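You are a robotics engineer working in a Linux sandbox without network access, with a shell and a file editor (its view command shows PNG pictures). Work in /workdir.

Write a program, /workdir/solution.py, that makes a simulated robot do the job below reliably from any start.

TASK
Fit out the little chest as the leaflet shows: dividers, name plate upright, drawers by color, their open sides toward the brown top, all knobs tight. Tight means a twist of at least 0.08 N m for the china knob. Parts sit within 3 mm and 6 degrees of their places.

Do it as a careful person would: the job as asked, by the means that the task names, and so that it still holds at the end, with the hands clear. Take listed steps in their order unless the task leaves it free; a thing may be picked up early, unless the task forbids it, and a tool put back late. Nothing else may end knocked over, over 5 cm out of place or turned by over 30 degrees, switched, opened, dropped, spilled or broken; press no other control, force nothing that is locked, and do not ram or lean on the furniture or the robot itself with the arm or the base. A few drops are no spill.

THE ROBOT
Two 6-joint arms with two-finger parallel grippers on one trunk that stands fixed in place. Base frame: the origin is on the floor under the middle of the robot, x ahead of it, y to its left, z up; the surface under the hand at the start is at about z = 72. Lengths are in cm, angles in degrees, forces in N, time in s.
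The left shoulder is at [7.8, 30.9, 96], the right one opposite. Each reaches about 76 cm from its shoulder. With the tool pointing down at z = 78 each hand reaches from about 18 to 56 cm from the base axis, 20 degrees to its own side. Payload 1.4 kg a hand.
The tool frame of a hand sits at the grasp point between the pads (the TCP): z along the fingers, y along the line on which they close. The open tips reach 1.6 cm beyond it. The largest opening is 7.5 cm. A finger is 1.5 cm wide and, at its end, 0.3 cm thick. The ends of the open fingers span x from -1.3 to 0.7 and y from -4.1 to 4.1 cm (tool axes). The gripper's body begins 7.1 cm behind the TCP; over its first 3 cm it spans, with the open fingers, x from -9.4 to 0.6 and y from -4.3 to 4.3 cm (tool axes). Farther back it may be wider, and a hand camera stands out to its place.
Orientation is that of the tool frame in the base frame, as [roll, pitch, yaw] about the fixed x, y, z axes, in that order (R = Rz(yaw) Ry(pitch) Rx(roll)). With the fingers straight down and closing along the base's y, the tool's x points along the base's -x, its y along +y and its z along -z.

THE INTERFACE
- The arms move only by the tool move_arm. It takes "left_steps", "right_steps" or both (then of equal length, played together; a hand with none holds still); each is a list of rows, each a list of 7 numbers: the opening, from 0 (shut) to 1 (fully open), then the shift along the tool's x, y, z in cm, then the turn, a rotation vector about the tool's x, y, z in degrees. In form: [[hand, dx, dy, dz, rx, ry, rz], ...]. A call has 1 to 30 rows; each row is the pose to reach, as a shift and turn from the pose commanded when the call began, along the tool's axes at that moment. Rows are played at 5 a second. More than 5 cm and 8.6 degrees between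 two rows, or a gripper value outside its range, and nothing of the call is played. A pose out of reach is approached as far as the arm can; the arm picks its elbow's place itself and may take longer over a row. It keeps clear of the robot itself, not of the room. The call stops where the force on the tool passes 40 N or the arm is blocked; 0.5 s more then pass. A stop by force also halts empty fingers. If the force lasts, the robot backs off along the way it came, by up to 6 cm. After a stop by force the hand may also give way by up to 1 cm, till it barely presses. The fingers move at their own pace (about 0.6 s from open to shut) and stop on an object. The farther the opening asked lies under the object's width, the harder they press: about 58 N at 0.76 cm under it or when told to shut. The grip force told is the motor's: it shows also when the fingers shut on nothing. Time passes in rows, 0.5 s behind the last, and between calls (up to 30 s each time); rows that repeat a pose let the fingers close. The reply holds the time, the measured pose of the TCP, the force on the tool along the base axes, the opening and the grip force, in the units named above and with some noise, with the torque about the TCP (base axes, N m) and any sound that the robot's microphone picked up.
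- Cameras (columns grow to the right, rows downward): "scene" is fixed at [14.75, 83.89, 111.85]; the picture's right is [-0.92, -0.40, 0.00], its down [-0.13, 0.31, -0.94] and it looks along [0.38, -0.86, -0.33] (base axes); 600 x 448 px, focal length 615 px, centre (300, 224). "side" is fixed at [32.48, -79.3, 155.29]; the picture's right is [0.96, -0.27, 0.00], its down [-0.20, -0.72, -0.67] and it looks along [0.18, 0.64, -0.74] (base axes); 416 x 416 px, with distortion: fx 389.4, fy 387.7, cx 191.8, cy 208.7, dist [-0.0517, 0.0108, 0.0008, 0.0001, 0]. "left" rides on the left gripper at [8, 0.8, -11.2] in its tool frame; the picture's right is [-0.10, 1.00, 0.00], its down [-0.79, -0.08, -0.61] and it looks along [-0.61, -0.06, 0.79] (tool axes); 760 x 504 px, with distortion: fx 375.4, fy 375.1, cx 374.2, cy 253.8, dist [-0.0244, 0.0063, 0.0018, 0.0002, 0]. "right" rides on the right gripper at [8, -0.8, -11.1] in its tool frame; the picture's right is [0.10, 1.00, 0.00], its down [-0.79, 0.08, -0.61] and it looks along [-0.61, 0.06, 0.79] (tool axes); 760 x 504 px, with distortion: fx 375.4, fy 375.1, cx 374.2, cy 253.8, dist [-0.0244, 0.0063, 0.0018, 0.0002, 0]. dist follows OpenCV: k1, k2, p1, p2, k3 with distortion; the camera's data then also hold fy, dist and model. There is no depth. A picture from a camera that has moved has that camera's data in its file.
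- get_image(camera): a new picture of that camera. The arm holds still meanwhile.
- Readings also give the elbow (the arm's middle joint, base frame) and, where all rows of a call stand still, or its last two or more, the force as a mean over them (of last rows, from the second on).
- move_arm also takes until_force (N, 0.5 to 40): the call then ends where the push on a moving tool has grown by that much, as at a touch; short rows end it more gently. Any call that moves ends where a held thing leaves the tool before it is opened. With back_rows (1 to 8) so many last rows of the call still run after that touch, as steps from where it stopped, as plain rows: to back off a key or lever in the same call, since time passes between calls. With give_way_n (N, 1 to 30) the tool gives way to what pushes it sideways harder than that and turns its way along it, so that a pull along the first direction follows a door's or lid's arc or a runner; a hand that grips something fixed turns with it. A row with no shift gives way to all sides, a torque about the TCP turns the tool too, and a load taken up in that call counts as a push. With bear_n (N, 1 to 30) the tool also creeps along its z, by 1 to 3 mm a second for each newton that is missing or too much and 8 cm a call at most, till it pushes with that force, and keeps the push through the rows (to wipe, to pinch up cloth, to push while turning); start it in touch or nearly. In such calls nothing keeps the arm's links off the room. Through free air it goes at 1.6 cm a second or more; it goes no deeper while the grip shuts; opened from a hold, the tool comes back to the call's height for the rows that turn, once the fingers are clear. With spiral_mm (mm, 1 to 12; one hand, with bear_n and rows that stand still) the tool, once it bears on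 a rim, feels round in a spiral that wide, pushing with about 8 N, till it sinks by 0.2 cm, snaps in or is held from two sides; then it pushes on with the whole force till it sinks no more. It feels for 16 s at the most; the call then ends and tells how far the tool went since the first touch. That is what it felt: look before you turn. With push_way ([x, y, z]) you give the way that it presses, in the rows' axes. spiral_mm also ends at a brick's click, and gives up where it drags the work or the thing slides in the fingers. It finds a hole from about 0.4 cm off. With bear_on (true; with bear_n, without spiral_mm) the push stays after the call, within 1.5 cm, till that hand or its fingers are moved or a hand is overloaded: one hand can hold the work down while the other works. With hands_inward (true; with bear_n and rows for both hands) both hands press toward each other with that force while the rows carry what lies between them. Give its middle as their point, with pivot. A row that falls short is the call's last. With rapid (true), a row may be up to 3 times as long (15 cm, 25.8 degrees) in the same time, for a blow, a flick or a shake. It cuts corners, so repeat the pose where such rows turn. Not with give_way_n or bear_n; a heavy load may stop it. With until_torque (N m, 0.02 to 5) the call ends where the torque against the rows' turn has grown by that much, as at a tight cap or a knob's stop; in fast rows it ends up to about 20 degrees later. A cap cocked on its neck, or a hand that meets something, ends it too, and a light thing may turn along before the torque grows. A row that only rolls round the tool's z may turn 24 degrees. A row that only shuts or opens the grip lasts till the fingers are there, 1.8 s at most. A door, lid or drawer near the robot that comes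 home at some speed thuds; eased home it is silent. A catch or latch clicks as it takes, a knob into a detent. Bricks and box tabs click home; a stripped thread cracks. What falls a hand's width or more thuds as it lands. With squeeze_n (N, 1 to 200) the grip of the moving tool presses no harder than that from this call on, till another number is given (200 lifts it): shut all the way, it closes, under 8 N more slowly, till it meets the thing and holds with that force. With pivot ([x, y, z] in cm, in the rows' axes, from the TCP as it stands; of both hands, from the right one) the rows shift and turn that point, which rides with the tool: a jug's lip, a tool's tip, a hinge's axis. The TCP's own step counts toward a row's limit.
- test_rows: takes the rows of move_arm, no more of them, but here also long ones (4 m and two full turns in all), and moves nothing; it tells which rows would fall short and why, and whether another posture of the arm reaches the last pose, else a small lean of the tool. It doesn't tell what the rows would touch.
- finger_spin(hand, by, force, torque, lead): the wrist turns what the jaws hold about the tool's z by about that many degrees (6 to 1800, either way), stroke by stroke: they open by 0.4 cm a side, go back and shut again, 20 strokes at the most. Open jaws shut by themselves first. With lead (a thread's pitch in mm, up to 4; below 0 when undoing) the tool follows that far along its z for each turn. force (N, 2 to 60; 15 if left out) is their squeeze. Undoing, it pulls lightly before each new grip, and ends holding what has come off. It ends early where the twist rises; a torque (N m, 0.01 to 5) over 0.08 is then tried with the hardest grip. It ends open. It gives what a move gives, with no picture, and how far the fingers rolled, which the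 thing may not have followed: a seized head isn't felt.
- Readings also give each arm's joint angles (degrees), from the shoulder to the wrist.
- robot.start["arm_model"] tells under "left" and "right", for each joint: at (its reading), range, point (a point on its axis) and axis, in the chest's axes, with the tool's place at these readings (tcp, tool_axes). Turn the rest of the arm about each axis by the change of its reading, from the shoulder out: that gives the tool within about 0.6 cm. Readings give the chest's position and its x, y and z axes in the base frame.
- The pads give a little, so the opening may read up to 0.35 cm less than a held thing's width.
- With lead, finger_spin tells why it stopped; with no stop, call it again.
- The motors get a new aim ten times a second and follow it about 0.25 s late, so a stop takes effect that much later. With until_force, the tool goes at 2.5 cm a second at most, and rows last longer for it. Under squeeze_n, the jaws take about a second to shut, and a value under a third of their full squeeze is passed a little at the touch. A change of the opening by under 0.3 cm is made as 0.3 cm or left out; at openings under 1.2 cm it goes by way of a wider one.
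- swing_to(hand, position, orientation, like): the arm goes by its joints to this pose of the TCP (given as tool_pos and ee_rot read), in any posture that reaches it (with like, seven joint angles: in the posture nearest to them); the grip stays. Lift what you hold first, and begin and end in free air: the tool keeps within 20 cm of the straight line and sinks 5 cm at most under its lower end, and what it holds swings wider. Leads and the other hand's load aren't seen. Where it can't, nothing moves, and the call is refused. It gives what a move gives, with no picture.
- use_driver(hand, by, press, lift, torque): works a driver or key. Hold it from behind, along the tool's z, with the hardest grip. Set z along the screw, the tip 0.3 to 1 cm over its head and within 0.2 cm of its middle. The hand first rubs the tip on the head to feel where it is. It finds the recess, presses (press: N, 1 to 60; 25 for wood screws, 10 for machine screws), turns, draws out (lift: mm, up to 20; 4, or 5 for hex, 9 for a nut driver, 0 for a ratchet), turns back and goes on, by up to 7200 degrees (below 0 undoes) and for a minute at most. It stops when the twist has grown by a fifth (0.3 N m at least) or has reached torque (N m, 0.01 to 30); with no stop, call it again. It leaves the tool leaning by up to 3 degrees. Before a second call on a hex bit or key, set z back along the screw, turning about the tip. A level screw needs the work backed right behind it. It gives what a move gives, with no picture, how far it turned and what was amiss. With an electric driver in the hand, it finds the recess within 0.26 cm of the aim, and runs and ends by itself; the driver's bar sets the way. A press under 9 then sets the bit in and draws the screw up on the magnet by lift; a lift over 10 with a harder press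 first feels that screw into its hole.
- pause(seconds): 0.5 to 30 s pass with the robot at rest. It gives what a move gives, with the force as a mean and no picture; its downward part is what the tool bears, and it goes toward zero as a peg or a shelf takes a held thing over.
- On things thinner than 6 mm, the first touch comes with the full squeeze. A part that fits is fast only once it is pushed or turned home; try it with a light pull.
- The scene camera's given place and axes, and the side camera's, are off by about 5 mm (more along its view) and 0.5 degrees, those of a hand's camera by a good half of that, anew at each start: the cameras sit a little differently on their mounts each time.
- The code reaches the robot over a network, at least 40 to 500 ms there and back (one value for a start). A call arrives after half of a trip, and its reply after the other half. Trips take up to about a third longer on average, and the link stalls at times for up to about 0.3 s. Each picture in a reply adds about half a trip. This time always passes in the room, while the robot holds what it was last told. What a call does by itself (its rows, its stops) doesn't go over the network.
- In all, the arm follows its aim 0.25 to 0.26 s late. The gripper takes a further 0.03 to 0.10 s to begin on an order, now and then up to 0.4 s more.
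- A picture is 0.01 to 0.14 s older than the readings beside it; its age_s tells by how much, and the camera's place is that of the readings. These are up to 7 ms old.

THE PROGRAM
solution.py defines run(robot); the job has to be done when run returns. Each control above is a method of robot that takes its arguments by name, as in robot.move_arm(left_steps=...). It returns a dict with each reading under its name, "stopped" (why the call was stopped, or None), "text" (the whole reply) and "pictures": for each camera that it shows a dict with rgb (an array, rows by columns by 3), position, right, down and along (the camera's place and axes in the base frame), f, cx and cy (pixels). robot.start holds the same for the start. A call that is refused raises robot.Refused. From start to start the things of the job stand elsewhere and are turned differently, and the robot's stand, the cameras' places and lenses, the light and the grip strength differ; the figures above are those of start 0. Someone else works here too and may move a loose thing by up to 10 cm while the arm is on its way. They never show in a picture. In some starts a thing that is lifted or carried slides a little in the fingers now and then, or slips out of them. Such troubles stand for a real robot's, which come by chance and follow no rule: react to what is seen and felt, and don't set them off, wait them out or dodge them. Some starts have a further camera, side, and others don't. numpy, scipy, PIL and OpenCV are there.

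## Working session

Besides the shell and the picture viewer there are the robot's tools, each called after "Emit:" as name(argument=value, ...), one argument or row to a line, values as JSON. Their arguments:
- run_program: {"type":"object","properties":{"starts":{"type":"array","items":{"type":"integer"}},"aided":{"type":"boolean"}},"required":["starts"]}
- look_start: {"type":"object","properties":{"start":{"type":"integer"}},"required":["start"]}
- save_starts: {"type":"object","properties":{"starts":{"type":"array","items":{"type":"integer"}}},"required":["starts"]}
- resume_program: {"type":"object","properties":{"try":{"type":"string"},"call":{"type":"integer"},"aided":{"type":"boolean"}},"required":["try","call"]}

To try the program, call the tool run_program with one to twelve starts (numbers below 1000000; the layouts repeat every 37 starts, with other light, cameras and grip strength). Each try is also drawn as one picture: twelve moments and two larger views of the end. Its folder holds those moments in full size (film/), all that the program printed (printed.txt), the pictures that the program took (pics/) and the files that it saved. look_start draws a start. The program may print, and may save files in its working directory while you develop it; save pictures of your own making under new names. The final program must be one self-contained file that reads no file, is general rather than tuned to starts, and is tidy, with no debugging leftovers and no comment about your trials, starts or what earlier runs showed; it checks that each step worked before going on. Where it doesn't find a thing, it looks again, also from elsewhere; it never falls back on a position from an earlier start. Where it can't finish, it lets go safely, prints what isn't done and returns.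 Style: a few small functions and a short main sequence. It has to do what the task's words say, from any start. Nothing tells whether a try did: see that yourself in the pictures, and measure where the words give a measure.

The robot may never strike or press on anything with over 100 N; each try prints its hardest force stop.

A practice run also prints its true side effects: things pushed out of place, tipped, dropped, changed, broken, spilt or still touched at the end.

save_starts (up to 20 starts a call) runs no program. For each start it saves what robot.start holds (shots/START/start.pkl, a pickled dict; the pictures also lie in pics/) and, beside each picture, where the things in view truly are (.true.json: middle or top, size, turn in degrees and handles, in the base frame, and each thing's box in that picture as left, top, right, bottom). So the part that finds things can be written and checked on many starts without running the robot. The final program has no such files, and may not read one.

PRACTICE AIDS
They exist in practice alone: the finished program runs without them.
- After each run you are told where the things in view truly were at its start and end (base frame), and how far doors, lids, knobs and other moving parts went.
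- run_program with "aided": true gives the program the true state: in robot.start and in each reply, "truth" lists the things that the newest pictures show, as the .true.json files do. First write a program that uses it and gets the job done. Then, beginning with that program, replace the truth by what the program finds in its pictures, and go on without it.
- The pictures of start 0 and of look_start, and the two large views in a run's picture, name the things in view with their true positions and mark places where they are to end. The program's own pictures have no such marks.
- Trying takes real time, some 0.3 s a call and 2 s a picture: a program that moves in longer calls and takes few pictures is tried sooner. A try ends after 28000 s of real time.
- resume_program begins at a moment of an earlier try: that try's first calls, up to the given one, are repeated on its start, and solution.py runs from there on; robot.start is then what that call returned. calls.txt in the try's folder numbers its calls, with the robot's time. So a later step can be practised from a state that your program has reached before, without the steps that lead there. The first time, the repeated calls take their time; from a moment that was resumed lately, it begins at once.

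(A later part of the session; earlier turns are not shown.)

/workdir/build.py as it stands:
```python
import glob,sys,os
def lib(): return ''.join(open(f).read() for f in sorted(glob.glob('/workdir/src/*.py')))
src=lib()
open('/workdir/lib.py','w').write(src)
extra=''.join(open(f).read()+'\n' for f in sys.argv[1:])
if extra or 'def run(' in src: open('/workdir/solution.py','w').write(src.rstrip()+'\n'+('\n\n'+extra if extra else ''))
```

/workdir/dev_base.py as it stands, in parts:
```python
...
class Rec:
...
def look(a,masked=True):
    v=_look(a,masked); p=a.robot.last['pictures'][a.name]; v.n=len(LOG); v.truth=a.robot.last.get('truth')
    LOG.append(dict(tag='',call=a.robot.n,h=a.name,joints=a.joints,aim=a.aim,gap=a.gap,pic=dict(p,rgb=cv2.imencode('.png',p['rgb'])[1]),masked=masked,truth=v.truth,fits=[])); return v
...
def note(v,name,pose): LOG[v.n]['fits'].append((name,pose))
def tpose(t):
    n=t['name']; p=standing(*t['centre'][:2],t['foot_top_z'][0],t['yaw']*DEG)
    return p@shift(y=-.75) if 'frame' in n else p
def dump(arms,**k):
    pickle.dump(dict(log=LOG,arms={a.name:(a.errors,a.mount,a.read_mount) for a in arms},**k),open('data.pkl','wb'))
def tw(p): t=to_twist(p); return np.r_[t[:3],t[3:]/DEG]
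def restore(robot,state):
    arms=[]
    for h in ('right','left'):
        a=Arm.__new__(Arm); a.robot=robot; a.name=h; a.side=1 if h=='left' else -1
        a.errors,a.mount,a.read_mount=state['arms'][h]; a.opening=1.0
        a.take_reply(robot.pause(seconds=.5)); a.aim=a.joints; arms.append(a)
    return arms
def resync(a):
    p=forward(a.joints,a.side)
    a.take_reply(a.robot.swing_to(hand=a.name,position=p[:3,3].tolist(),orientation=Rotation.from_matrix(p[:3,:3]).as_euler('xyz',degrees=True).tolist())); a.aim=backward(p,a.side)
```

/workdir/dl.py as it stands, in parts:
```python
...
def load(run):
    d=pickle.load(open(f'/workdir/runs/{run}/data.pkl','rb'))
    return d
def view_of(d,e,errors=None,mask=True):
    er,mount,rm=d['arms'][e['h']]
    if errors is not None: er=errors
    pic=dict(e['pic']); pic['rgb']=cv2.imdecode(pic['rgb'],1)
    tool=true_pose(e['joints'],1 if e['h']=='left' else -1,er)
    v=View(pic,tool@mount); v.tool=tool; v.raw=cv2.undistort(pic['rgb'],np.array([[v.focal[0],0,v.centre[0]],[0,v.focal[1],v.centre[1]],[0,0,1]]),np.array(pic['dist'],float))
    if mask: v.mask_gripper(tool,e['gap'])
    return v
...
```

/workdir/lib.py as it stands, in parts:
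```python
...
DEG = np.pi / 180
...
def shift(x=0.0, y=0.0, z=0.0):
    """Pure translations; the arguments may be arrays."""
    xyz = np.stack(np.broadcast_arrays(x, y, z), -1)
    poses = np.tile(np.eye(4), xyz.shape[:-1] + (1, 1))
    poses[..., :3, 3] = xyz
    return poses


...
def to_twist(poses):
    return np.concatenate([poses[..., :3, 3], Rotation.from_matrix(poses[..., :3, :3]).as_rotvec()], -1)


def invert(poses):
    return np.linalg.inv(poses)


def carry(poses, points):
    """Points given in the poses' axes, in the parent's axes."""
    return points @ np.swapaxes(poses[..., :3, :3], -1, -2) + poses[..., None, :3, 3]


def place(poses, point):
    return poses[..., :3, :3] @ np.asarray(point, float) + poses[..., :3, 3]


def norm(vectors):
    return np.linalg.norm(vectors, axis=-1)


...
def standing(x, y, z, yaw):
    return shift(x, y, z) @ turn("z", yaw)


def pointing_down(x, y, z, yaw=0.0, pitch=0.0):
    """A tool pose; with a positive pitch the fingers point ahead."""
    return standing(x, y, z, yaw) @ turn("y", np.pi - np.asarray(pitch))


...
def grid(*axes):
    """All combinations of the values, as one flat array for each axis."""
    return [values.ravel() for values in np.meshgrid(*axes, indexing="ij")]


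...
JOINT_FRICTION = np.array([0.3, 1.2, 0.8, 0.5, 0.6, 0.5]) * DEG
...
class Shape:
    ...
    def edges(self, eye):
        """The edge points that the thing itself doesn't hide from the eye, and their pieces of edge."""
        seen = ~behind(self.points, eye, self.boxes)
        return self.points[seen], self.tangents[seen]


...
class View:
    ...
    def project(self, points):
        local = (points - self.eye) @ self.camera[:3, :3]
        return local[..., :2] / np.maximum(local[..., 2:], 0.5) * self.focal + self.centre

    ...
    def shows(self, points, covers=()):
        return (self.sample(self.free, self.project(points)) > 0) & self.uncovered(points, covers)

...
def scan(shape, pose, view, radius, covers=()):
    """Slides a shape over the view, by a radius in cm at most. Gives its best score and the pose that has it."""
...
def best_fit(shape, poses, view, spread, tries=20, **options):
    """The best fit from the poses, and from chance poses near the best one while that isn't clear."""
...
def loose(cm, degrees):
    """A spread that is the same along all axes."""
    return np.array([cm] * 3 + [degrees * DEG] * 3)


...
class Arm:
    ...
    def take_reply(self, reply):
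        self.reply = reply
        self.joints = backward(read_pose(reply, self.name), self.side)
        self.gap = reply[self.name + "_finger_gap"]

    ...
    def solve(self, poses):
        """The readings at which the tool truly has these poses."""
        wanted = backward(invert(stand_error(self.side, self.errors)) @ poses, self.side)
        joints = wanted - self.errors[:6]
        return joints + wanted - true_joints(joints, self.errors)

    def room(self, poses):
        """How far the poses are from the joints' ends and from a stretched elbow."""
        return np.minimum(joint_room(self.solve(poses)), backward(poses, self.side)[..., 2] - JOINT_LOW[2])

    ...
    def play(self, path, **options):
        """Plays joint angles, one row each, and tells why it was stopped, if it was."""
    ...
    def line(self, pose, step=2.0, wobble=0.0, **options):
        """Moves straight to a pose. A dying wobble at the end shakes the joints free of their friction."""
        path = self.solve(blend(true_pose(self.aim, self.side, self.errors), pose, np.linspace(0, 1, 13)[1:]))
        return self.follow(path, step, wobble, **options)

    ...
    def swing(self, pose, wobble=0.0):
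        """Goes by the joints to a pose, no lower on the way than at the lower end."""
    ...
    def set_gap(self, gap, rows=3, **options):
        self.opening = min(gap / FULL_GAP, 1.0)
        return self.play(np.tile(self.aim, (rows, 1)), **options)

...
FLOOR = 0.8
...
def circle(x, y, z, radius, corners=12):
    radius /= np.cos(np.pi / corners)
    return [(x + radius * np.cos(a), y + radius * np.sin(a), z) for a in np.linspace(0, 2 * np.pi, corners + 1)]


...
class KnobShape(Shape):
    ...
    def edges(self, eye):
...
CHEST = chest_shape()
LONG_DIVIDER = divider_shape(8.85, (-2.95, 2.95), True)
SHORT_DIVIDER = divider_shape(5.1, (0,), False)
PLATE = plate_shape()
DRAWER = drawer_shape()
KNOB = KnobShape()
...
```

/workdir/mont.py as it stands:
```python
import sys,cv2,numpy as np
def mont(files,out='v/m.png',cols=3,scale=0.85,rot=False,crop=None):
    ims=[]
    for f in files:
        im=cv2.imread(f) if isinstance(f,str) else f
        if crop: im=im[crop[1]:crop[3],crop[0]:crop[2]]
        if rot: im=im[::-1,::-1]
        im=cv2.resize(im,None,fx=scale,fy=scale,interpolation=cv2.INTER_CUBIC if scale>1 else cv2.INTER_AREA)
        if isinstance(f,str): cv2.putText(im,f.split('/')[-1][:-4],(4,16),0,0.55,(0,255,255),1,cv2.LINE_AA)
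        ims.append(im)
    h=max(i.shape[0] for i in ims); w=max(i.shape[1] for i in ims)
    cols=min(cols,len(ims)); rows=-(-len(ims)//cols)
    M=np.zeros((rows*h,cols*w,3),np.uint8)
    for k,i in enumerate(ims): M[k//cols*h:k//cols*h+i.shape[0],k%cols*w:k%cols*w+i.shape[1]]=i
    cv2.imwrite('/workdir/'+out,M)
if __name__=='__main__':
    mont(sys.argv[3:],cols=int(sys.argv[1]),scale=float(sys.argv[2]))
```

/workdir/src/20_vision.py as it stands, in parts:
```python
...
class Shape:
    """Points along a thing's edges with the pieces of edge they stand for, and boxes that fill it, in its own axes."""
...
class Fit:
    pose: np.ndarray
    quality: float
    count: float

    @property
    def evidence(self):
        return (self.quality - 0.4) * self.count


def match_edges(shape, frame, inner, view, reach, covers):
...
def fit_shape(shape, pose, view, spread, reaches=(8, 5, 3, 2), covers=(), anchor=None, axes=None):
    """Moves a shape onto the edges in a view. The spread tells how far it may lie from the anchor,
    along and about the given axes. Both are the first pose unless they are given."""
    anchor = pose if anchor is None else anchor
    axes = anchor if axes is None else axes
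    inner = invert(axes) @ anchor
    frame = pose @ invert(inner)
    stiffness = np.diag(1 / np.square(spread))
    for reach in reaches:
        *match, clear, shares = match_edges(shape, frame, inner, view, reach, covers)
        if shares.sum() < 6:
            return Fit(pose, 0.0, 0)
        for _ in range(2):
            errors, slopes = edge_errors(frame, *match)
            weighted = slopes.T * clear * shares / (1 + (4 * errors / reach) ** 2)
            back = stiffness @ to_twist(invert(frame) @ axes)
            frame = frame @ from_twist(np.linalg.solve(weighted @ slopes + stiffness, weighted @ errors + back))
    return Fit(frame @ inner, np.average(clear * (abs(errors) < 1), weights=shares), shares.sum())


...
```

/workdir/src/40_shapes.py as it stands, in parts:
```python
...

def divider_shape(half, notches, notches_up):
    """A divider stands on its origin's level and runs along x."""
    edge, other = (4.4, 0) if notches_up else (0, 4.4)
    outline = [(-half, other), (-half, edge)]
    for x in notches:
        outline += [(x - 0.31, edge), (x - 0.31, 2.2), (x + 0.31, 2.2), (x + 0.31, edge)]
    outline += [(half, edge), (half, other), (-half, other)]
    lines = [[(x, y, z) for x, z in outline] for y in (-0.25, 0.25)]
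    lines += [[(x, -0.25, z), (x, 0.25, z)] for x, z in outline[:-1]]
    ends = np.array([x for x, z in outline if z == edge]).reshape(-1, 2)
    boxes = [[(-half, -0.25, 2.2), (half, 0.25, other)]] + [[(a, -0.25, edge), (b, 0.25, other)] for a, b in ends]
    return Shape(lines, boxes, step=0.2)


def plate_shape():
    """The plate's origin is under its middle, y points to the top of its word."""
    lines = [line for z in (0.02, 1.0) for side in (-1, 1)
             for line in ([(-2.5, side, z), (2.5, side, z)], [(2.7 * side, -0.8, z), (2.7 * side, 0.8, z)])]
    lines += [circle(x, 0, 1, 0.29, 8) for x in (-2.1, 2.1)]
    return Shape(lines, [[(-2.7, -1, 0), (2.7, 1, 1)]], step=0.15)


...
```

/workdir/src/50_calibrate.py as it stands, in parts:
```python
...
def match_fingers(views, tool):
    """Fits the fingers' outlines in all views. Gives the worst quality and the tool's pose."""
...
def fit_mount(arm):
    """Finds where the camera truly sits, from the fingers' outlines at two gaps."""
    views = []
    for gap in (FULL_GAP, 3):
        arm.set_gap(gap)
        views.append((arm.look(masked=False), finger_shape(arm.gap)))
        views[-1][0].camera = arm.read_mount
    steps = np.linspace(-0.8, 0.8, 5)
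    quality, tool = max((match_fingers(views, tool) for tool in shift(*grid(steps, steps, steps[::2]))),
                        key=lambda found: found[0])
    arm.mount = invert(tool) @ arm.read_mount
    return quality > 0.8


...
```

```bash
cd /workdir && python - <<'E'
p='src/50_calibrate.py'; s=open(p).read()
s=s.replace('''    steps = np.linspace(-0.8, 0.8, 5)
    quality, tool = max((match_fingers(views, tool) for tool in shift(*grid(steps, steps, steps[::2]))),
                        key=lambda found: found[0])
''','''    steps = np.linspace(-1, 1, 6)
    firsts = shift(*grid(steps, steps * 0.7, steps))
    quality, tool = max((match_fingers(views, first) for first in firsts), key=lambda found: found[0])
''')
open(p,'w').write(s)
E
cat > mkstate.py <<'E'
import pickle,sys,base64
d=pickle.load(open(f'runs/{sys.argv[1]}/data.pkl','rb')); d.pop('log')
open('state.py','w').write("STATE=pickle.loads(base64.b64decode(%r))\n"%base64.b64encode(pickle.dumps(d)))
E
python mkstate.py 010_start26
cat > e2.py <<'E'
def run(robot):
    robot=Rec(robot); arms=restore(robot,STATE); a=arms[0]; resync(a)
    rng=np.random.default_rng(0)
    def err(p): t=a.tool@invert(p); return np.r_[a.tool[:3,3]-p[:3,3],to_twist(t)[3:]/DEG]
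    for k in range(4):
        P=pointing_down(rng.uniform(32,46),rng.uniform(-5,8),90,rng.uniform(-1,1))
        a.swing(P); g=a.solve(P)
        print('swing',err(P),(a.aim-a.joints)/DEG)
        a.take_reply(robot.pause(seconds=5)); print('pause',err(P),(a.aim-a.joints)/DEG)
        for it in range(4):
            e=g-a.joints; lag=a.aim-a.joints
            same=(np.sign(lag)==np.sign(e))&(abs(lag)>.5*JOINT_FRICTION)
            aim=np.where(same,g+lag,g+np.sign(e)*JOINT_FRICTION*.8)
            aim=np.where(abs(e)<.04*DEG,a.aim,aim)
            a.play(np.array([aim,aim])); print('  it',err(P),(a.aim-a.joints)/DEG,(g-a.joints)/DEG)
        for mode in ('plain','ff'):
            a.line(P,wobble=1); print(mode,'wob',err(P),(g-a.joints)/DEG)
            for d in (.5,1,2,3):
                Q=shift(z=-d)@P; q=a.solve(Q)
                ff=JOINT_FRICTION*np.tanh((q-g)/(.1*DEG))*(mode=='ff')*.8
                a.play(np.array([q+ff])); print('  ',d,err(Q),(a.aim-a.joints)/DEG,(q-g)/DEG)
E
python build.py dev_base.py state.py e2.py
```

```text
(no output)
```

Emit:
resume_program(
  try="010_start26",
  call=60,
  aided=true,
)

```text
start 26: the program crashed; ended at 185 s after 38 calls; force stops 0; side effects: none; picture: runs/011_start26/film.png
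truly, at the start (base frame, cm): little chest frame middle [33.4, 7.1, 74.9], turned 6.0 degrees; long divider middle [47.7, -21.5, 75.1], turned -90.0 degrees; short divider middle [38.0, -25.0, 75.1], turned 0.0 degrees; short divider middle [38.0, -30.3, 75.1], turned 0.0 degrees; name plate middle [22.0, -36.2, 72.5], turned -160.0 degrees; red mini drawer middle [32.5, 35.0, 76.0], turned -92.0 degrees; yellow mini drawer middle [43.5, 42.3, 76.0], turned -152.0 degrees; green mini drawer middle [19.2, 43.1, 76.0], turned 152.0 degrees; pink mini drawer middle [37.9, 23.9, 75.1], turned 124.0 degrees; teal mini drawer middle [32.7, 43.2, 76.0], turned -71.0 degrees; grey mini drawer middle [28.6, 23.4, 75.1], turned -115.0 degrees; china knob middle [39.8, -7.3, 73.2], turned -22.0 degrees; china knob middle [41.5, -18.8, 74.1], turned 0.0 degrees; china knob middle [32.6, -5.2, 73.2], turned -15.0 degrees; china knob middle [34.5, -18.8, 74.1], turned 0.0 degrees; china knob middle [23.7, -4.0, 73.1], turned 56.0 degrees
truly, at the end (base frame, cm): little chest frame middle [33.4, 7.1, 74.9], turned 6.0 degrees; long divider middle [47.7, -21.5, 75.1], turned -90.0 degrees; short divider middle [38.0, -25.0, 75.1], turned 0.0 degrees; short divider middle [38.0, -30.3, 75.1], turned 0.0 degrees; name plate middle [22.0, -36.2, 72.5], turned -160.0 degrees; red mini drawer middle [32.5, 35.0, 76.0], turned -92.0 degrees; yellow mini drawer middle [43.5, 42.3, 76.0], turned -152.0 degrees; green mini drawer middle [19.2, 43.1, 76.0], turned 152.0 degrees; pink mini drawer middle [37.9, 23.9, 75.1], turned 124.0 degrees; teal mini drawer middle [32.7, 43.2, 76.0], turned -71.0 degrees; grey mini drawer middle [28.6, 23.4, 75.1], turned -115.0 degrees; china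 knob middle [39.8, -7.3, 73.2], turned -22.0 degrees; china knob middle [41.5, -18.8, 74.1], turned 0.0 degrees; china knob middle [32.6, -5.2, 73.2], turned -15.0 degrees; china knob middle [34.5, -18.8, 74.1], turned 0.0 degrees; china knob middle [23.7, -4.0, 73.1], turned 56.0 degrees
0.29 -0.1   0.33  0.24] [ 0.16 -0.29 -0.35  0.3  -0.15 -0.16]
  it [-0.09  0.03  0.21  0.33 -0.14  0.09] [ 0.16 -0.49 -1.53  0.91 -0.39 -0.4 ] [-0.08  0.76 -0.89  0.51  0.09 -0.  ]
plain wob [-0.07 -0.09 -0.31 -0.17  0.18 -0.02] [ 0.01  0.27 -1.27  0.77  0.03 -0.01]
   0.5 [ 0.04 -0.02  0.08  0.04 -0.02 -0.02] [ 0.06 -0.01  0.22 -0.14  0.01  0.04] [ 0.01 -0.34  1.79 -1.45 -0.    0.01]
   1 [-0.04 -0.04 -0.   -0.24  0.11 -0.02] [-0.02 -0.23  0.39 -0.39 -0.06 -0.04] [ 0.02 -0.6   3.42 -2.82 -0.    0.02]
   2 [-0.15 -0.13 -0.21 -0.53  0.37 -0.02] [-0.06 -0.3  -0.03 -0.31 -0.03 -0.07] [ 0.03 -0.94  6.32 -5.39 -0.    0.03]
   3 [ 0.02 -0.06 -0.01 -0.17  0.05 -0.12] [ 0.05 -0.12  0.18 -0.2  -0.07 -0.07] [ 0.05 -1.06  8.83 -7.77 -0.    0.05]
ff wob [-0.07  0.04 -0.06 -0.17  0.04  0.18] [-0.14 -0.22  0.26 -0.17 -0.07  0.04]
   0.5 [-0.17 -0.02 -0.14 -0.24 -0.03  0.18] [-0.2  -0.64 -0.3   0.08 -0.17 -0.01] [ 0.01 -0.34  1.79 -1.45 -0.    0.01]
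   1 [-0.18 -0.05 -0.04 -0.16 -0.1   0.18] [-0.17 -0.39 -0.53  0.15 -0.18  0.04] [ 0.02 -0.6   3.42 -2.82 -0.    0.02]
   2 [-0.16 -0.11 -0.06 -0.24 -0.03  0.18] [-0.08 -0.48 -0.42  0.03 -0.17  0.15] [ 0.03 -0.94  6.32 -5.39 -0.    0.03]
   3 [-0.13 -0.02  0.21 -0.09 -0.16  0.18] [-0.07 -0.55  0.36 -0.48 -0.19  0.18] [ 0.05 -1.06  8.83 -7.77 -0.    0.05]
swing [-4.73  0.44 -1.28  0.55 -0.97 21.69] [ -5.64  13.69 -28.31  15.89  -0.08  16.04]
pause [-4.86  0.32 -1.55  0.22 -0.55 21.59] [ -5.66  13.75 -29.12  16.11  -0.1   15.93]
Traceback (most recent call last):
  File "solution.py", line 803, in run
    a.play(np.array([aim,aim])); print('  it',err(P),(a.aim-a.joints)/DEG,(g-a.joints)/DEG)
    ~~~~~~^^^^^^^^^^^^^^^^^^^^^
  File "solution.py", line 466, in play
    self.take_reply(self.robot.move_arm(**{self.name + "_steps": self.rows(part)}, **options))
                    ~~~~~~~~~~~~~~~~~~~^^^^^^^^^^^^^^^^^^^^^^^^^^^^^^^^^^^^^^^^^^^^^^^^^^^^^^
  File "solution.py", line 761, in f
    s.last=getattr(s.r,n)(**k); s.n+=1; return s.last
           ~~~~~~~~~~~~~~^^^^^
Refused: row 1 steps farther than a row can; nothing moved
```

```bash
cd /workdir && cat runs/011_start26/printed.txt | head -60; tail -42 runs/011_start26/calls.txt | head -8
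```

```text
swing [-0.18 -0.25  0.36 -0.3  -0.46  0.29] [-0.04  1.1  -1.    0.16 -0.5   0.25]
pause [-0.21 -0.14  0.36 -0.16 -0.48  0.39] [-0.14  1.09 -0.99  0.25 -0.39  0.25]
  it [-0.02 -0.05  0.02 -0.12 -0.2   0.1 ] [-0.27  1.32 -1.3   0.45 -0.6   0.32] [-0.03  0.24 -0.31  0.2  -0.2   0.07]
  it [ 0.03  0.01 -0.12 -0.18 -0.12  0.1 ] [-0.3   1.2  -1.3   0.61 -0.81  0.36] [-0.06 -0.12 -0.    0.16 -0.21  0.04]
  it [ 0.1   0.16  0.29  0.54 -0.06 -0.08] [-0.24 -1.   -0.64  0.37 -0.38  0.3 ] [ 0.06 -0.04  0.66 -0.24  0.42 -0.02]
  it [-0.19  0.07 -0.07 -0.08  0.08  0.11] [ 0.03 -0.78  0.17 -0.2   0.46  0.23] [-0.21  0.18 -0.47  0.2  -0.02 -0.1 ]
plain wob [-0.09 -0.03 -0.02 -0.19  0.24 -0.09] [-0.04 -0.07  0.09 -0.3  -0.03 -0.13]
   0.5 [ 0.01  0.05  0.08  0.05 -0.07  0.01] [-0.05  0.02  0.17 -0.08  0.   -0.04] [ 0.01  0.06  1.04 -1.09 -0.    0.01]
   1 [ 0.04  0.01  0.19  0.05 -0.07 -0.09] [ 0.02  0.06  0.36 -0.3   0.   -0.07] [ 0.01  0.14  2.03 -2.17 -0.    0.01]
   2 [ 0.06  0.06  0.4   0.16 -0.36 -0.1 ] [-0.04  0.36  0.32 -0.25 -0.07 -0.14] [ 0.03  0.39  3.88 -4.26 -0.    0.03]
   3 [ 0.06  0.08  0.72  0.34 -0.6  -0.1 ] [-0.05  0.8   0.27 -0.34 -0.04 -0.15] [ 0.04  0.73  5.57 -6.29 -0.    0.04]
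ff wob [ 0.15 -0.03  0.12  0.12 -0.01  0.01] [ 0.17 -0.25  0.71 -0.36  0.09  0.18]
   0.5 [-0.16 -0.1  -0.54 -0.18  0.37  0.11] [ 0.02  0.43 -0.47  0.39  0.05  0.15] [ 0.01  0.06  1.04 -1.09 -0.    0.01]
   1 [-0.18 -0.1  -0.37 -0.13  0.29  0.21] [ 0.03  0.94 -0.35  0.22  0.05  0.27] [ 0.01  0.14  2.03 -2.17 -0.    0.01]
   2 [-0.14 -0.18 -0.37 -0.2   0.23  0.11] [ 0.14  1.07 -0.39  0.24 -0.05  0.29] [ 0.03  0.39  3.88 -4.26 -0.    0.03]
   3 [-0.24 -0.18 -0.33 -0.2   0.23  0.11] [ 0.09  1.28 -0.67  0.31 -0.04  0.27] [ 0.04  0.73  5.57 -6.29 -0.    0.04]
swing [ 0.03 -0.1   0.28  0.41 -0.21 -0.31] [ 0.16  1.08 -1.31  0.71  0.09 -0.16]
pause [ 0.05 -0.08  0.29  0.49 -0.27 -0.31] [ 0.16  1.13 -1.37  0.82  0.08 -0.16]
  it [ 0.03 -0.08  0.06 -0.01 -0.38  0.08] [ 0.14  1.8  -2.46  1.49  0.18 -0.34] [-0.02  0.67 -1.09  0.67 -0.3   0.06]
  it [-0.09  0.06 -0.07 -0.32  0.31  0.08] [ 0.04  0.93 -1.03  0.51 -0.43  0.36] [-0.12 -0.87  1.43 -0.98  0.05 -0.04]
  it [ 0.1  -0.13 -0.36 -0.37  0.1  -0.32] [-0.08 -1.25  0.29 -0.1   0.33  0.24] [ 0.16 -0.29 -0.35  0.3  -0.15 -0.16]
  it [-0.09  0.03  0.21  0.33 -0.14  0.09] [ 0.16 -0.49 -1.53  0.91 -0.39 -0.4 ] [-0.08  0.76 -0.89  0.51  0.09 -0.  ]
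plain wob [-0.07 -0.09 -0.31 -0.17  0.18 -0.02] [ 0.01  0.27 -1.27  0.77  0.03 -0.01]
   0.5 [ 0.04 -0.02  0.08  0.04 -0.02 -0.02] [ 0.06 -0.01  0.22 -0.14  0.01  0.04] [ 0.01 -0.34  1.79 -1.45 -0.    0.01]
   1 [-0.04 -0.04 -0.   -0.24  0.11 -0.02] [-0.02 -0.23  0.39 -0.39 -0.06 -0.04] [ 0.02 -0.6   3.42 -2.82 -0.    0.02]
   2 [-0.15 -0.13 -0.21 -0.53  0.37 -0.02] [-0.06 -0.3  -0.03 -0.31 -0.03 -0.07] [ 0.03 -0.94  6.32 -5.39 -0.    0.03]
   3 [ 0.02 -0.06 -0.01 -0.17  0.05 -0.12] [ 0.05 -0.12  0.18 -0.2  -0.07 -0.07] [ 0.05 -1.06  8.83 -7.77 -0.    0.05]
ff wob [-0.07  0.04 -0.06 -0.17  0.04  0.18] [-0.14 -0.22  0.26 -0.17 -0.07  0.04]
   0.5 [-0.17 -0.02 -0.14 -0.24 -0.03  0.18] [-0.2  -0.64 -0.3   0.08 -0.17 -0.01] [ 0.01 -0.34  1.79 -1.45 -0.    0.01]
   1 [-0.18 -0.05 -0.04 -0.16 -0.1   0.18] [-0.17 -0.39 -0.53  0.15 -0.18  0.04] [ 0.02 -0.6   3.42 -2.82 -0.    0.02]
   2 [-0.16 -0.11 -0.06 -0.24 -0.03  0.18] [-0.08 -0.48 -0.42  0.03 -0.17  0.15] [ 0.03 -0.94  6.32 -5.39 -0.    0.03]
   3 [-0.13 -0.02  0.21 -0.09 -0.16  0.18] [-0.07 -0.55  0.36 -0.48 -0.19  0.18] [ 0.05 -1.06  8.83 -7.77 -0.    0.05]
swing [-4.73  0.44 -1.28  0.55 -0.97 21.69] [ -5.64  13.69 -28.31  15.89  -0.08  16.04]
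pause [-4.86  0.32 -1.55  0.22 -0.55 21.59] [ -5.66  13.75 -29.12  16.11  -0.1   15.93]
Traceback (most recent call last):
  File "solution.py", line 803, in run
    a.play(np.array([aim,aim])); print('  it',err(P),(a.aim-a.joints)/DEG,(g-a.joints)/DEG)
    ~~~~~~^^^^^^^^^^^^^^^^^^^^^
  File "solution.py", line 466, in play
    self.take_reply(self.robot.move_arm(**{self.name + "_steps": self.rows(part)}, **options))
                    ~~~~~~~~~~~~~~~~~~~^^^^^^^^^^^^^^^^^^^^^^^^^^^^^^^^^^^^^^^^^^^^^^^^^^^^^^
  File "solution.py", line 761, in f
    s.last=getattr(s.r,n)(**k); s.n+=1; return s.last
           ~~~~~~~~~~~~~~^^^^^
Refused: row 1 steps farther than a row can; nothing moved
56 97.4 s get_image
57 100.1 s move_arm
58 100.4 s get_image
59 105.6 s move_arm
60 108.6 s move_arm
61 109.9 s pause
62 111.2 s pause
63 112.3 s swing_to
```

```bash
cd /workdir && cat > dev_skill.py <<'E'
def refit(shape,pose,view,radius=2.0,covers=(),spread=None):
    spread=np.array([1.5,1.5,.4,1.5*DEG,1.5*DEG,6*DEG]) if spread is None else spread
    _,found=scan(shape,pose,view,radius,covers)
    return best_fit(shape,[found,pose],view,spread,covers=covers)
def e_pick(a,shape,pose,grip,width,margin=1.5,lift=7,**kw):
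    a.opening=min((width+2*margin)/7.5,1)
    hover=shift(z=6)@pose@grip
    up=a.tool; 
    if up[2,3]<86: a.line(shift(z=86-up[2,3])@up)
    a.swing(shift(z=max(0,86-hover[2,3]))@hover); a.line(hover)
    v=a.look(); f=refit(shape,pose,v); print(' see',f.quality,tw(invert(pose)@f.pose)); pose=f.pose; note(v,shape.name,pose)
    a.line(shift(z=3)@pose@grip,wobble=1)
    v=a.look(); f=refit(shape,pose,v,1); print(' see',f.quality,tw(invert(pose)@f.pose)); pose=f.pose; note(v,shape.name,pose)
    a.line(pose@grip,step=1); print(' at',tw(invert(pose@grip)@a.tool))
    a.set_gap(0,rows=5,**kw); print(' gap',a.gap)
    held=invert(a.tool)@pose
    a.line(shift(z=lift)@a.tool)
    v=a.look(); f=inhand(a,shape,invert(grip),v); print(' held',f.quality,tw(grip@invert(a.tool)@f.pose),'gap',a.gap)
    return invert(a.tool)@f.pose
def inhand(a,shape,held,v):
    f=best_fit(shape,[a.tool@held],v,np.array([.4,.05,.4,.7*DEG,4*DEG,.7*DEG]),axes=a.tool); note(v,shape.name,f.pose); return f
def see_chest(a,chest,v,covers=()):
    f=best_fit(CHEST,[chest],v,loose(1,2),covers=covers); note(v,'CHEST',f.pose); return f
def e_align(a,shape,held,chest,seat,up,n=3,tol=.05):
    for it in range(n+1):
        a.line(chest@shift(z=up)@seat@invert(held),wobble=1 if it else 0)
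        v=a.look(); h=inhand(a,shape,held,v); held=invert(a.tool)@h.pose
        c=see_chest(a,chest,v,[(h.pose,shape.boxes)]); chest=c.pose
        e=tw(invert(chest@shift(z=up)@seat)@h.pose); print(' align q %.2f %.2f'%(h.quality,c.quality),e,'call',a.robot.n)
        if it and norm(e[:2])<tol: break
    return held,chest
def status(a,shape,held,chest,seat,tag=''):
    v=a.look(); h=inhand(a,shape,held,v); c=see_chest(a,chest,v,[(h.pose,shape.boxes)])
    print(' %s q %.2f %.2f'%(tag,h.quality,c.quality),'err',tw(invert(c.pose@seat)@h.pose),'slip',tw(invert(held)@invert(a.tool)@h.pose),'chest',tw(invert(chest)@c.pose),'F',a.reply[a.name+'_force'],'call',a.robot.n)
    return invert(a.tool)@h.pose,c.pose
for n in 'CHEST LONG_DIVIDER SHORT_DIVIDER PLATE DRAWER KNOB'.split(): globals()[n].name=n
def truth_of(truth,word,k=0): return tpose([t for t in truth if word in t['name']][k])
E
cat > e3.py <<'E'
def run(robot):
    robot=Rec(robot); arms=restore(robot,STATE); a=arms[0]; resync(a); chest=STATE['chest']; T=STATE['truth']
    try:
        pose=truth_of(T,'long'); grip=pointing_down(0,0,4.3,0,0); seat=shift(z=FLOOR)
        print(a.room(pose@grip)/DEG,a.room(chest@seat@grip)/DEG)
        held=e_pick(a,LONG_DIVIDER,pose,grip,.5)
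        a.swing(chest@shift(z=9)@seat@invert(held))
        held,chest=e_align(a,LONG_DIVIDER,held,chest,seat,6)
        print(a.aim)
    finally: dump(arms,chest=chest,truth=T,held=held,aim=a.aim)
E
python build.py dev_base.py state.py dev_skill.py e3.py
cat > show.py <<'E'
from dl import *
from mont import mont
import sys,lib
def show(run,idx,cols=3,scale=.8,box=None,dots=True):
    d=load(run); ims=[]
    for i in idx or range(len(d['log'])):
        e=d['log'][i]; v=view_of(d,e); s=max(scale,1); im=cv2.resize(v.raw[:,:,::-1],None,fx=s,fy=s,interpolation=cv2.INTER_CUBIC)
        for k,(n,pose) in enumerate(e['fits'] if dots else []):
            P,_=getattr(lib,n).edges(place(invert(pose),v.eye)); P=carry(pose,P); P=P[v.shows(P)]
            for q in (v.project(P)+.5)*s-.5: cv2.circle(im,tuple(q.round().astype(int)),int(s>1.4),[(0,255,0),(255,0,0),(0,0,255)][k%3],-1)
        im=np.ascontiguousarray(im[::-1,::-1])
        if box: im=im[int(box[1]*s):int(box[3]*s),int(box[0]*s):int(box[2]*s)].copy()
        cv2.putText(im,f"{i} c{e['call']}",(4,20),0,.7,(0,255,255),2); ims.append(im)
    mont(ims,cols=cols,scale=min(scale,1))
if __name__=='__main__':
    a=sys.argv; show(a[1],eval(a[2]) if len(a)>2 else None,*(eval(x) for x in a[3:]))
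E
```

```text
(no output)
```

Emit:
resume_program(
  try="010_start26",
  call=60,
)

```text
start 26: the program ran to its end; ended at 151 s after 21 calls; force stops 0; side effects: cc long is still touched; picture: runs/012_start26/film.png
truly, at the start (base frame, cm): little chest frame middle [33.4, 7.1, 74.9], turned 6.0 degrees; long divider middle [47.7, -21.5, 75.1], turned -90.0 degrees; short divider middle [38.0, -25.0, 75.1], turned 0.0 degrees; short divider middle [38.0, -30.3, 75.1], turned 0.0 degrees; name plate middle [22.0, -36.2, 72.5], turned -160.0 degrees; red mini drawer middle [32.5, 35.0, 76.0], turned -92.0 degrees; yellow mini drawer middle [43.5, 42.3, 76.0], turned -152.0 degrees; green mini drawer middle [19.2, 43.1, 76.0], turned 152.0 degrees; pink mini drawer middle [37.9, 23.9, 75.1], turned 124.0 degrees; teal mini drawer middle [32.7, 43.2, 76.0], turned -71.0 degrees; grey mini drawer middle [28.6, 23.4, 75.1], turned -115.0 degrees; china knob middle [39.8, -7.3, 73.2], turned -22.0 degrees; china knob middle [41.5, -18.8, 74.1], turned 0.0 degrees; china knob middle [32.6, -5.2, 73.2], turned -15.0 degrees; china knob middle [34.5, -18.8, 74.1], turned 0.0 degrees; china knob middle [23.7, -4.0, 73.1], turned 56.0 degrees
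truly, at the end (base frame, cm): little chest frame middle [33.4, 7.1, 74.9], turned 6.0 degrees; long divider middle [35.3, 6.7, 78.6], turned 6.0 degrees; short divider middle [38.0, -25.0, 75.1], turned 0.0 degrees; short divider middle [38.0, -30.3, 75.1], turned 0.0 degrees; name plate middle [22.0, -36.2, 72.5], turned -160.0 degrees; red mini drawer middle [32.5, 35.0, 76.0], turned -92.0 degrees; yellow mini drawer middle [43.5, 42.3, 76.0], turned -152.0 degrees; green mini drawer middle [19.2, 43.1, 76.0], turned 152.0 degrees; pink mini drawer middle [37.9, 23.9, 75.1], turned 124.0 degrees; teal mini drawer middle [32.7, 43.2, 76.0], turned -71.0 degrees; grey mini drawer middle [28.6, 23.4, 75.1], turned -115.0 degrees; china knob middle [39.8, -7.3, 73.2], turned -22.0 degrees; china knob middle [41.5, -18.8, 74.1], turned 0.0 degrees; china knob middle [32.6, -5.2, 73.2], turned -15.0 degrees; china knob middle [34.5, -18.8, 74.1], turned 0.0 degrees; china knob middle [23.7, -4.0, 73.1], turned 56.0 degrees
23.113906357587283 25.264871508716762
 see 0.9214738666827716 [ 0.22  0.55 -0.    4.61 -0.29  0.29]
 see 0.8071731909993868 [ 0.4  -0.12 -0.23 -2.22 -2.19 -0.38]
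 at [-0.03 -0.24 -0.36  0.12  0.55 -0.2 ]
 gap 0.42
 held 0.8832497631336043 [-2.19 -0.05  2.3   2.25 10.44  0.62] gap 0.42
 align q 0.87 0.78 [ 0.08  0.29  0.83  0.98 -1.93 -0.43] call 15
 align q 0.86 0.77 [-0.09 -0.14 -0.21 -0.35 -0.77  0.2 ] call 17
 align q 0.85 0.79 [-0.03  0.16  0.1  -0.09 -2.42 -0.06] call 19
 align q 0.86 0.78 [ 0.53  0.06  0.54  0.28 -4.34 -0.09] call 21
[0.85 1.06 0.67 1.41 0.07 0.73]
```

```bash
cd /workdir && python show.py 012_start26 None 2 1
```

```text
(no output)
```

View /workdir/v/m.png

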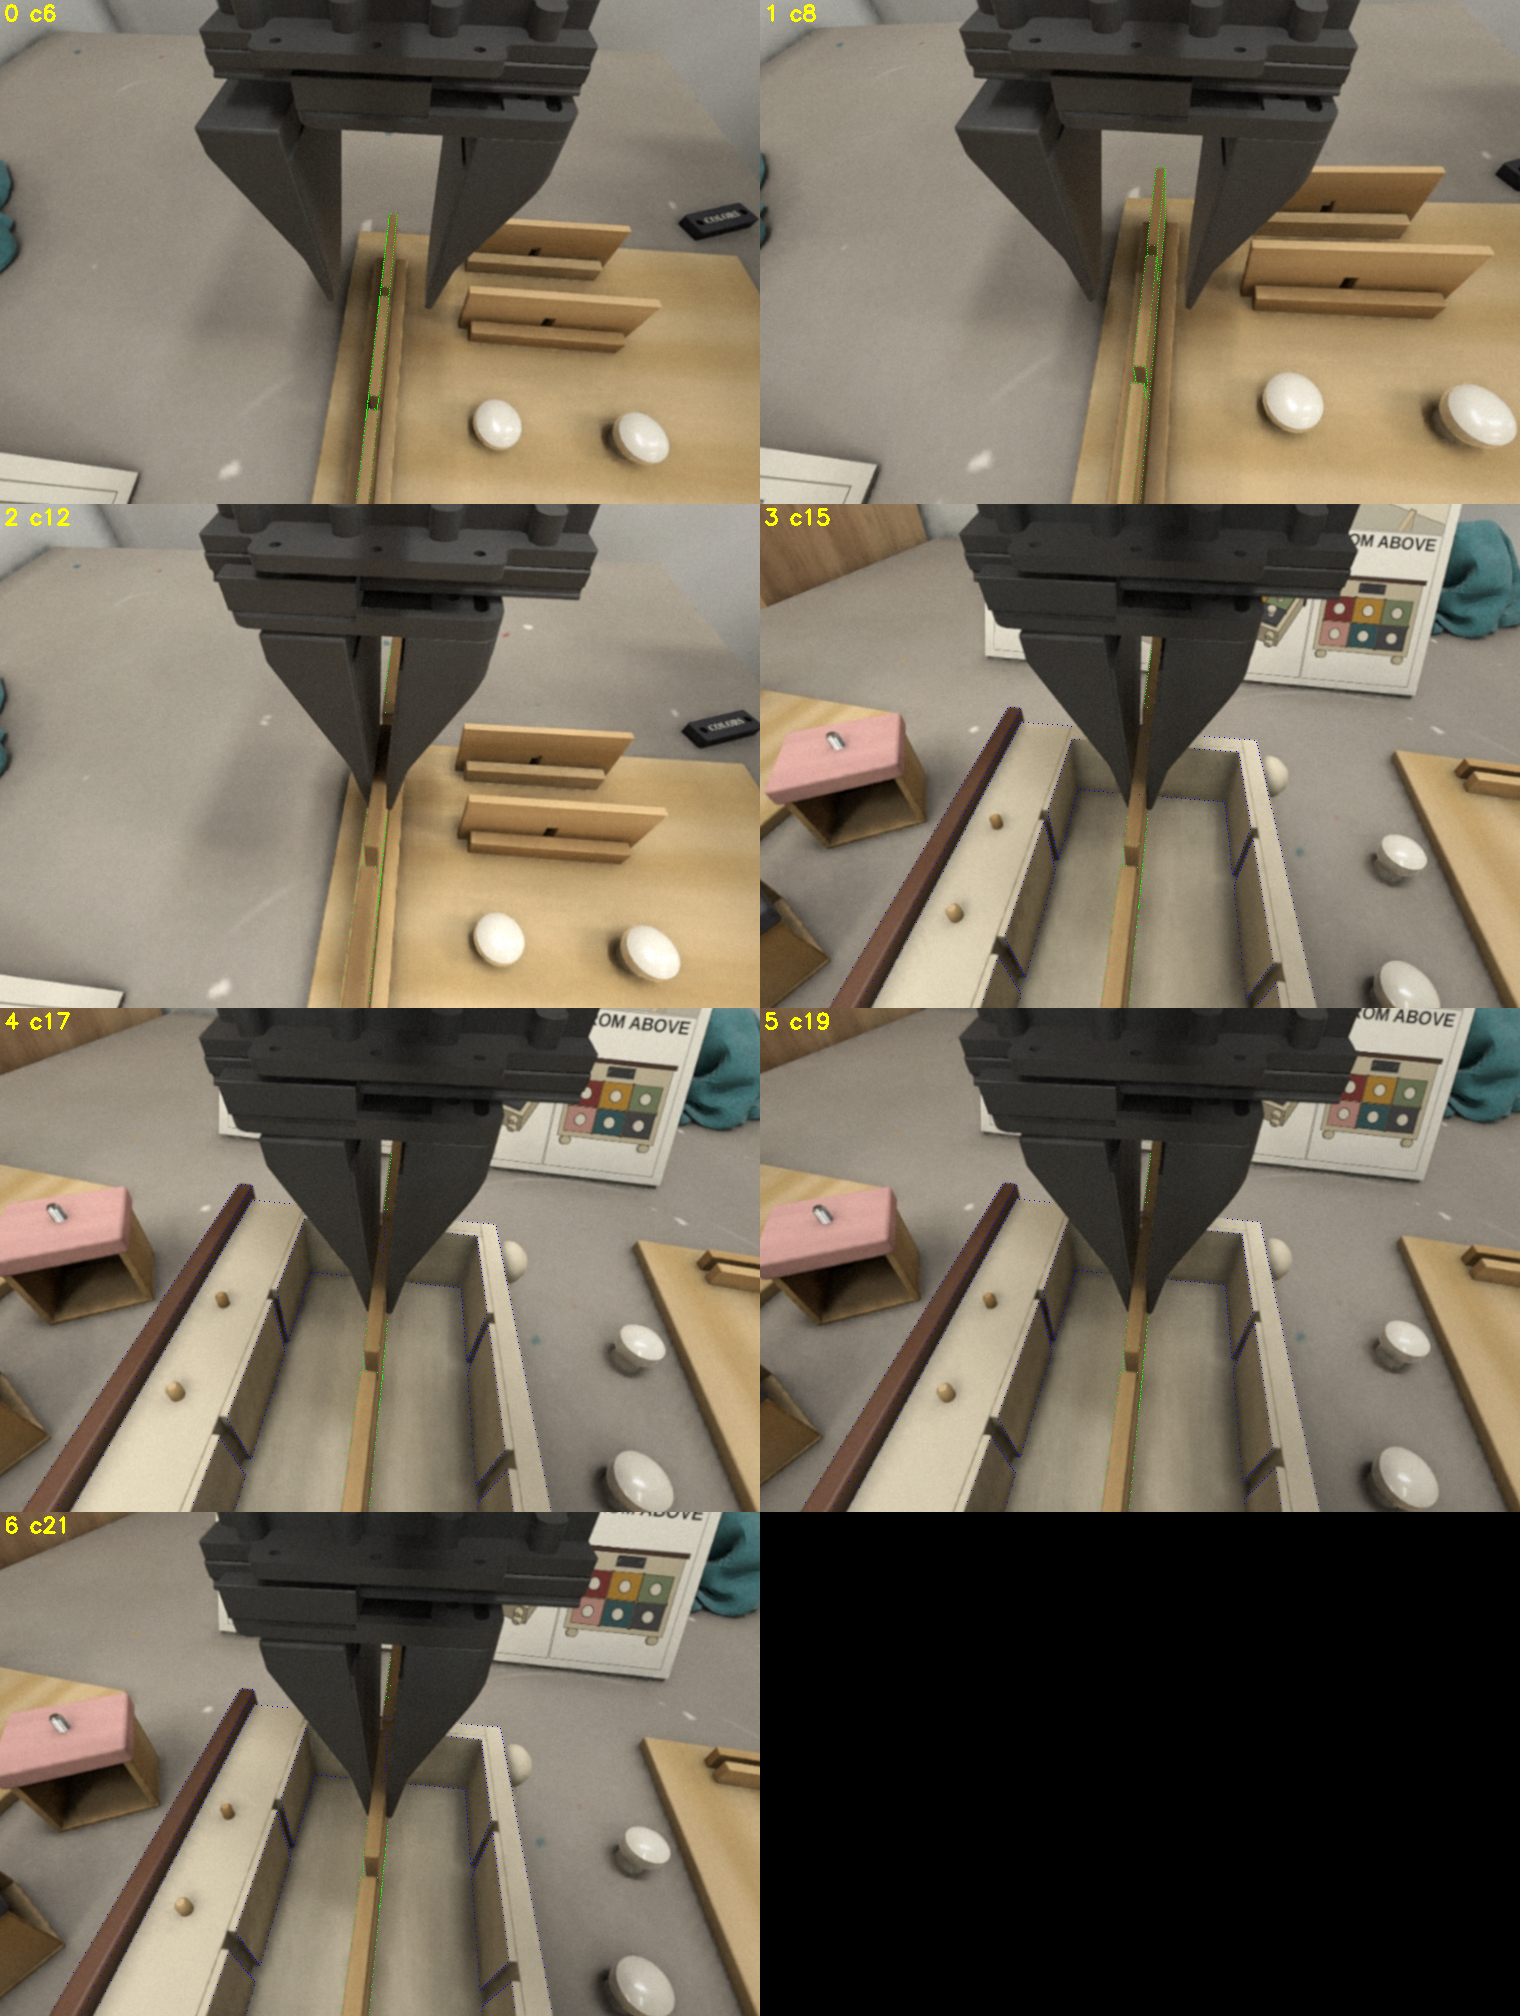

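```bash
cd /workdir && python show.py 012_start26 "[0,1,2,4]" 4 2.5 "(320,110,460,504)" False
```

```text
(no output)
```

View /workdir/v/m.png

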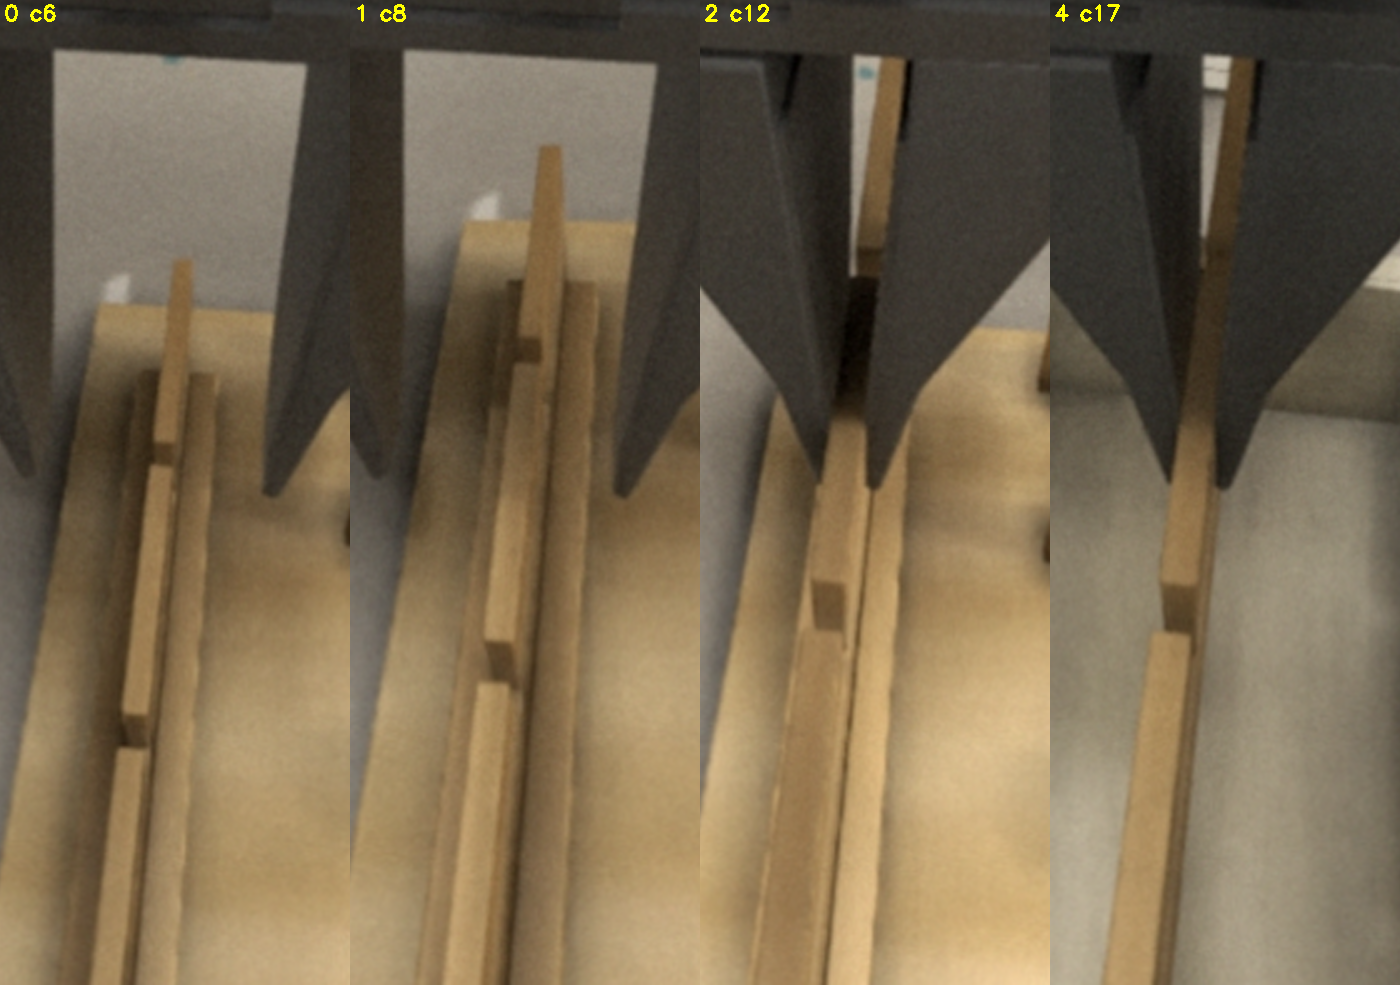

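```bash
cd /workdir && python - <<'E'
p='src/20_vision.py'; s=open(p).read()
s=s.replace('''    count: float

    @property
    def evidence(self):
        return (self.quality - 0.4) * self.count
''','''    count: float
    strain: float = 0.0

    @property
    def evidence(self):
        return (self.quality - 0.4) * self.count - self.strain
''')
s=s.replace('''    return Fit(frame @ inner, np.average(clear * (abs(errors) < 1), weights=shares), shares.sum())
''','''    strain = np.square(to_twist(invert(axes) @ frame) / spread).sum() / 2
    return Fit(frame @ inner, np.average(clear * (abs(errors) < 1), weights=shares), shares.sum(), strain)
''')
open(p,'w').write(s)
p='src/40_shapes.py'; s=open(p).read()
old=s[s.index("def divider_shape"):s.index("def plate_shape")]
new='''def divider_shape(half, notches, notches_up):
    """A divider stands on its origin's level and runs along x. Its lower part is left out, as rails or walls
    hide it. The short edges across its top count manifold, as they alone place it when it is seen edge-on."""
    edge, other = (4.4, 1.5) if notches_up else (1.5, 4.4)
    outline = [(-half, other), (-half, edge)]
    for x in notches:
        outline += [(x - 0.31, edge), (x - 0.31, 2.2), (x + 0.31, 2.2), (x + 0.31, edge)]
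    outline += [(half, edge), (half, other), (-half, other)]
    lines = [[(a[0], y, a[1]), (b[0], y, b[1])] for a, b in itertools.pairwise(outline) for y in (-0.25, 0.25)
             if max(a[1], b[1]) > 2]
    lines += 5 * [[(x, -0.2, z), (x, 0.2, z)] for x, z in outline[:-1] if z > 4]
    ends = np.array([x for x, z in outline if z == edge]).reshape(-1, 2)
    low, high = (0, 4.4) if notches_up else (4.4, 0)
    boxes = [[(-half, -0.25, 2.2), (half, 0.25, low)]] + [[(a, -0.25, low), (b, 0.25, high)] for a, b in ends]
    return Shape(lines, boxes, step=0.2)


'''
s=s.replace(old,new); open(p,'w').write(s)
E
python build.py && cat > t1.py <<'E'
from dl import *
d=load('012_start26'); grip=pointing_down(0,0,4.3,0,0)
t=[t for t in d['truth'] if 'long' in t['name']][0]; pose=standing(*t['centre'][:2],72.9,t['yaw']*DEG)
def tw(p): t=to_twist(p); return np.r_[t[:3],t[3:]/DEG]
for i,e in enumerate(d['log']):
    v=view_of(d,e)
    for k in (1,.3):
      if i<2:
        f=best_fit(LONG_DIVIDER,[scan(LONG_DIVIDER,pose,v,2)[1],pose],v,np.array([1.5,1.5,.3*k,k*DEG,k*DEG,6*DEG])); print(i,k,'%.2f %d %.1f'%(f.quality,f.count,f.strain),tw(invert(pose)@f.pose))
      else:
        f=best_fit(LONG_DIVIDER,[v.tool@invert(grip)],v,np.array([.4,.05,.4,.7*DEG*k,2*DEG*k,.7*DEG*k]),axes=v.tool); print(i,k,'%.2f %d %.1f'%(f.quality,f.count,f.strain),tw(grip@invert(v.tool)@f.pose))
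E
python t1.py
```

```text
0 1 0.90 213 0.1 [ 0.22  0.19 -0.01 -0.09 -0.29  0.27]
0 0.3 0.90 214 0.1 [ 0.2   0.19  0.02 -0.02 -0.1   0.28]
1 1 0.82 252 0.2 [ 0.34  0.24  0.03  0.05 -0.5   0.13]
1 0.3 0.82 253 0.7 [ 0.3   0.24  0.07  0.03 -0.26  0.16]
2 1 0.73 167 21.9 [-1.38 -0.07  1.57  1.47  4.38  0.52]
2 0.3 0.71 164 5.3 [-0.54 -0.09  0.82 -0.01 -0.62 -0.03]
3 1 0.81 163 0.4 [-0.23  0.04 -0.17  0.28  0.24 -0.19]
3 0.3 0.82 164 0.7 [-0.24  0.02 -0.15  0.03  0.21 -0.17]
4 1 0.69 162 1.5 [ 0.26  0.07 -0.28  0.52  1.63  0.02]
4 0.3 0.69 162 1.8 [ 0.4   0.04 -0.35  0.08  0.59 -0.06]
5 1 0.81 160 1.1 [-0.14  0.01  0.08  0.24 -2.25 -0.34]
5 0.3 0.76 164 0.5 [-0.29  0.02 -0.15  0.02  0.18 -0.09]
6 1 0.68 174 4.6 [ 0.15  0.11 -0.59  0.64  3.64  0.3 ]
6 0.3 0.67 162 0.4 [ 0.3   0.01 -0.03  0.07 -0.23 -0.07]
```

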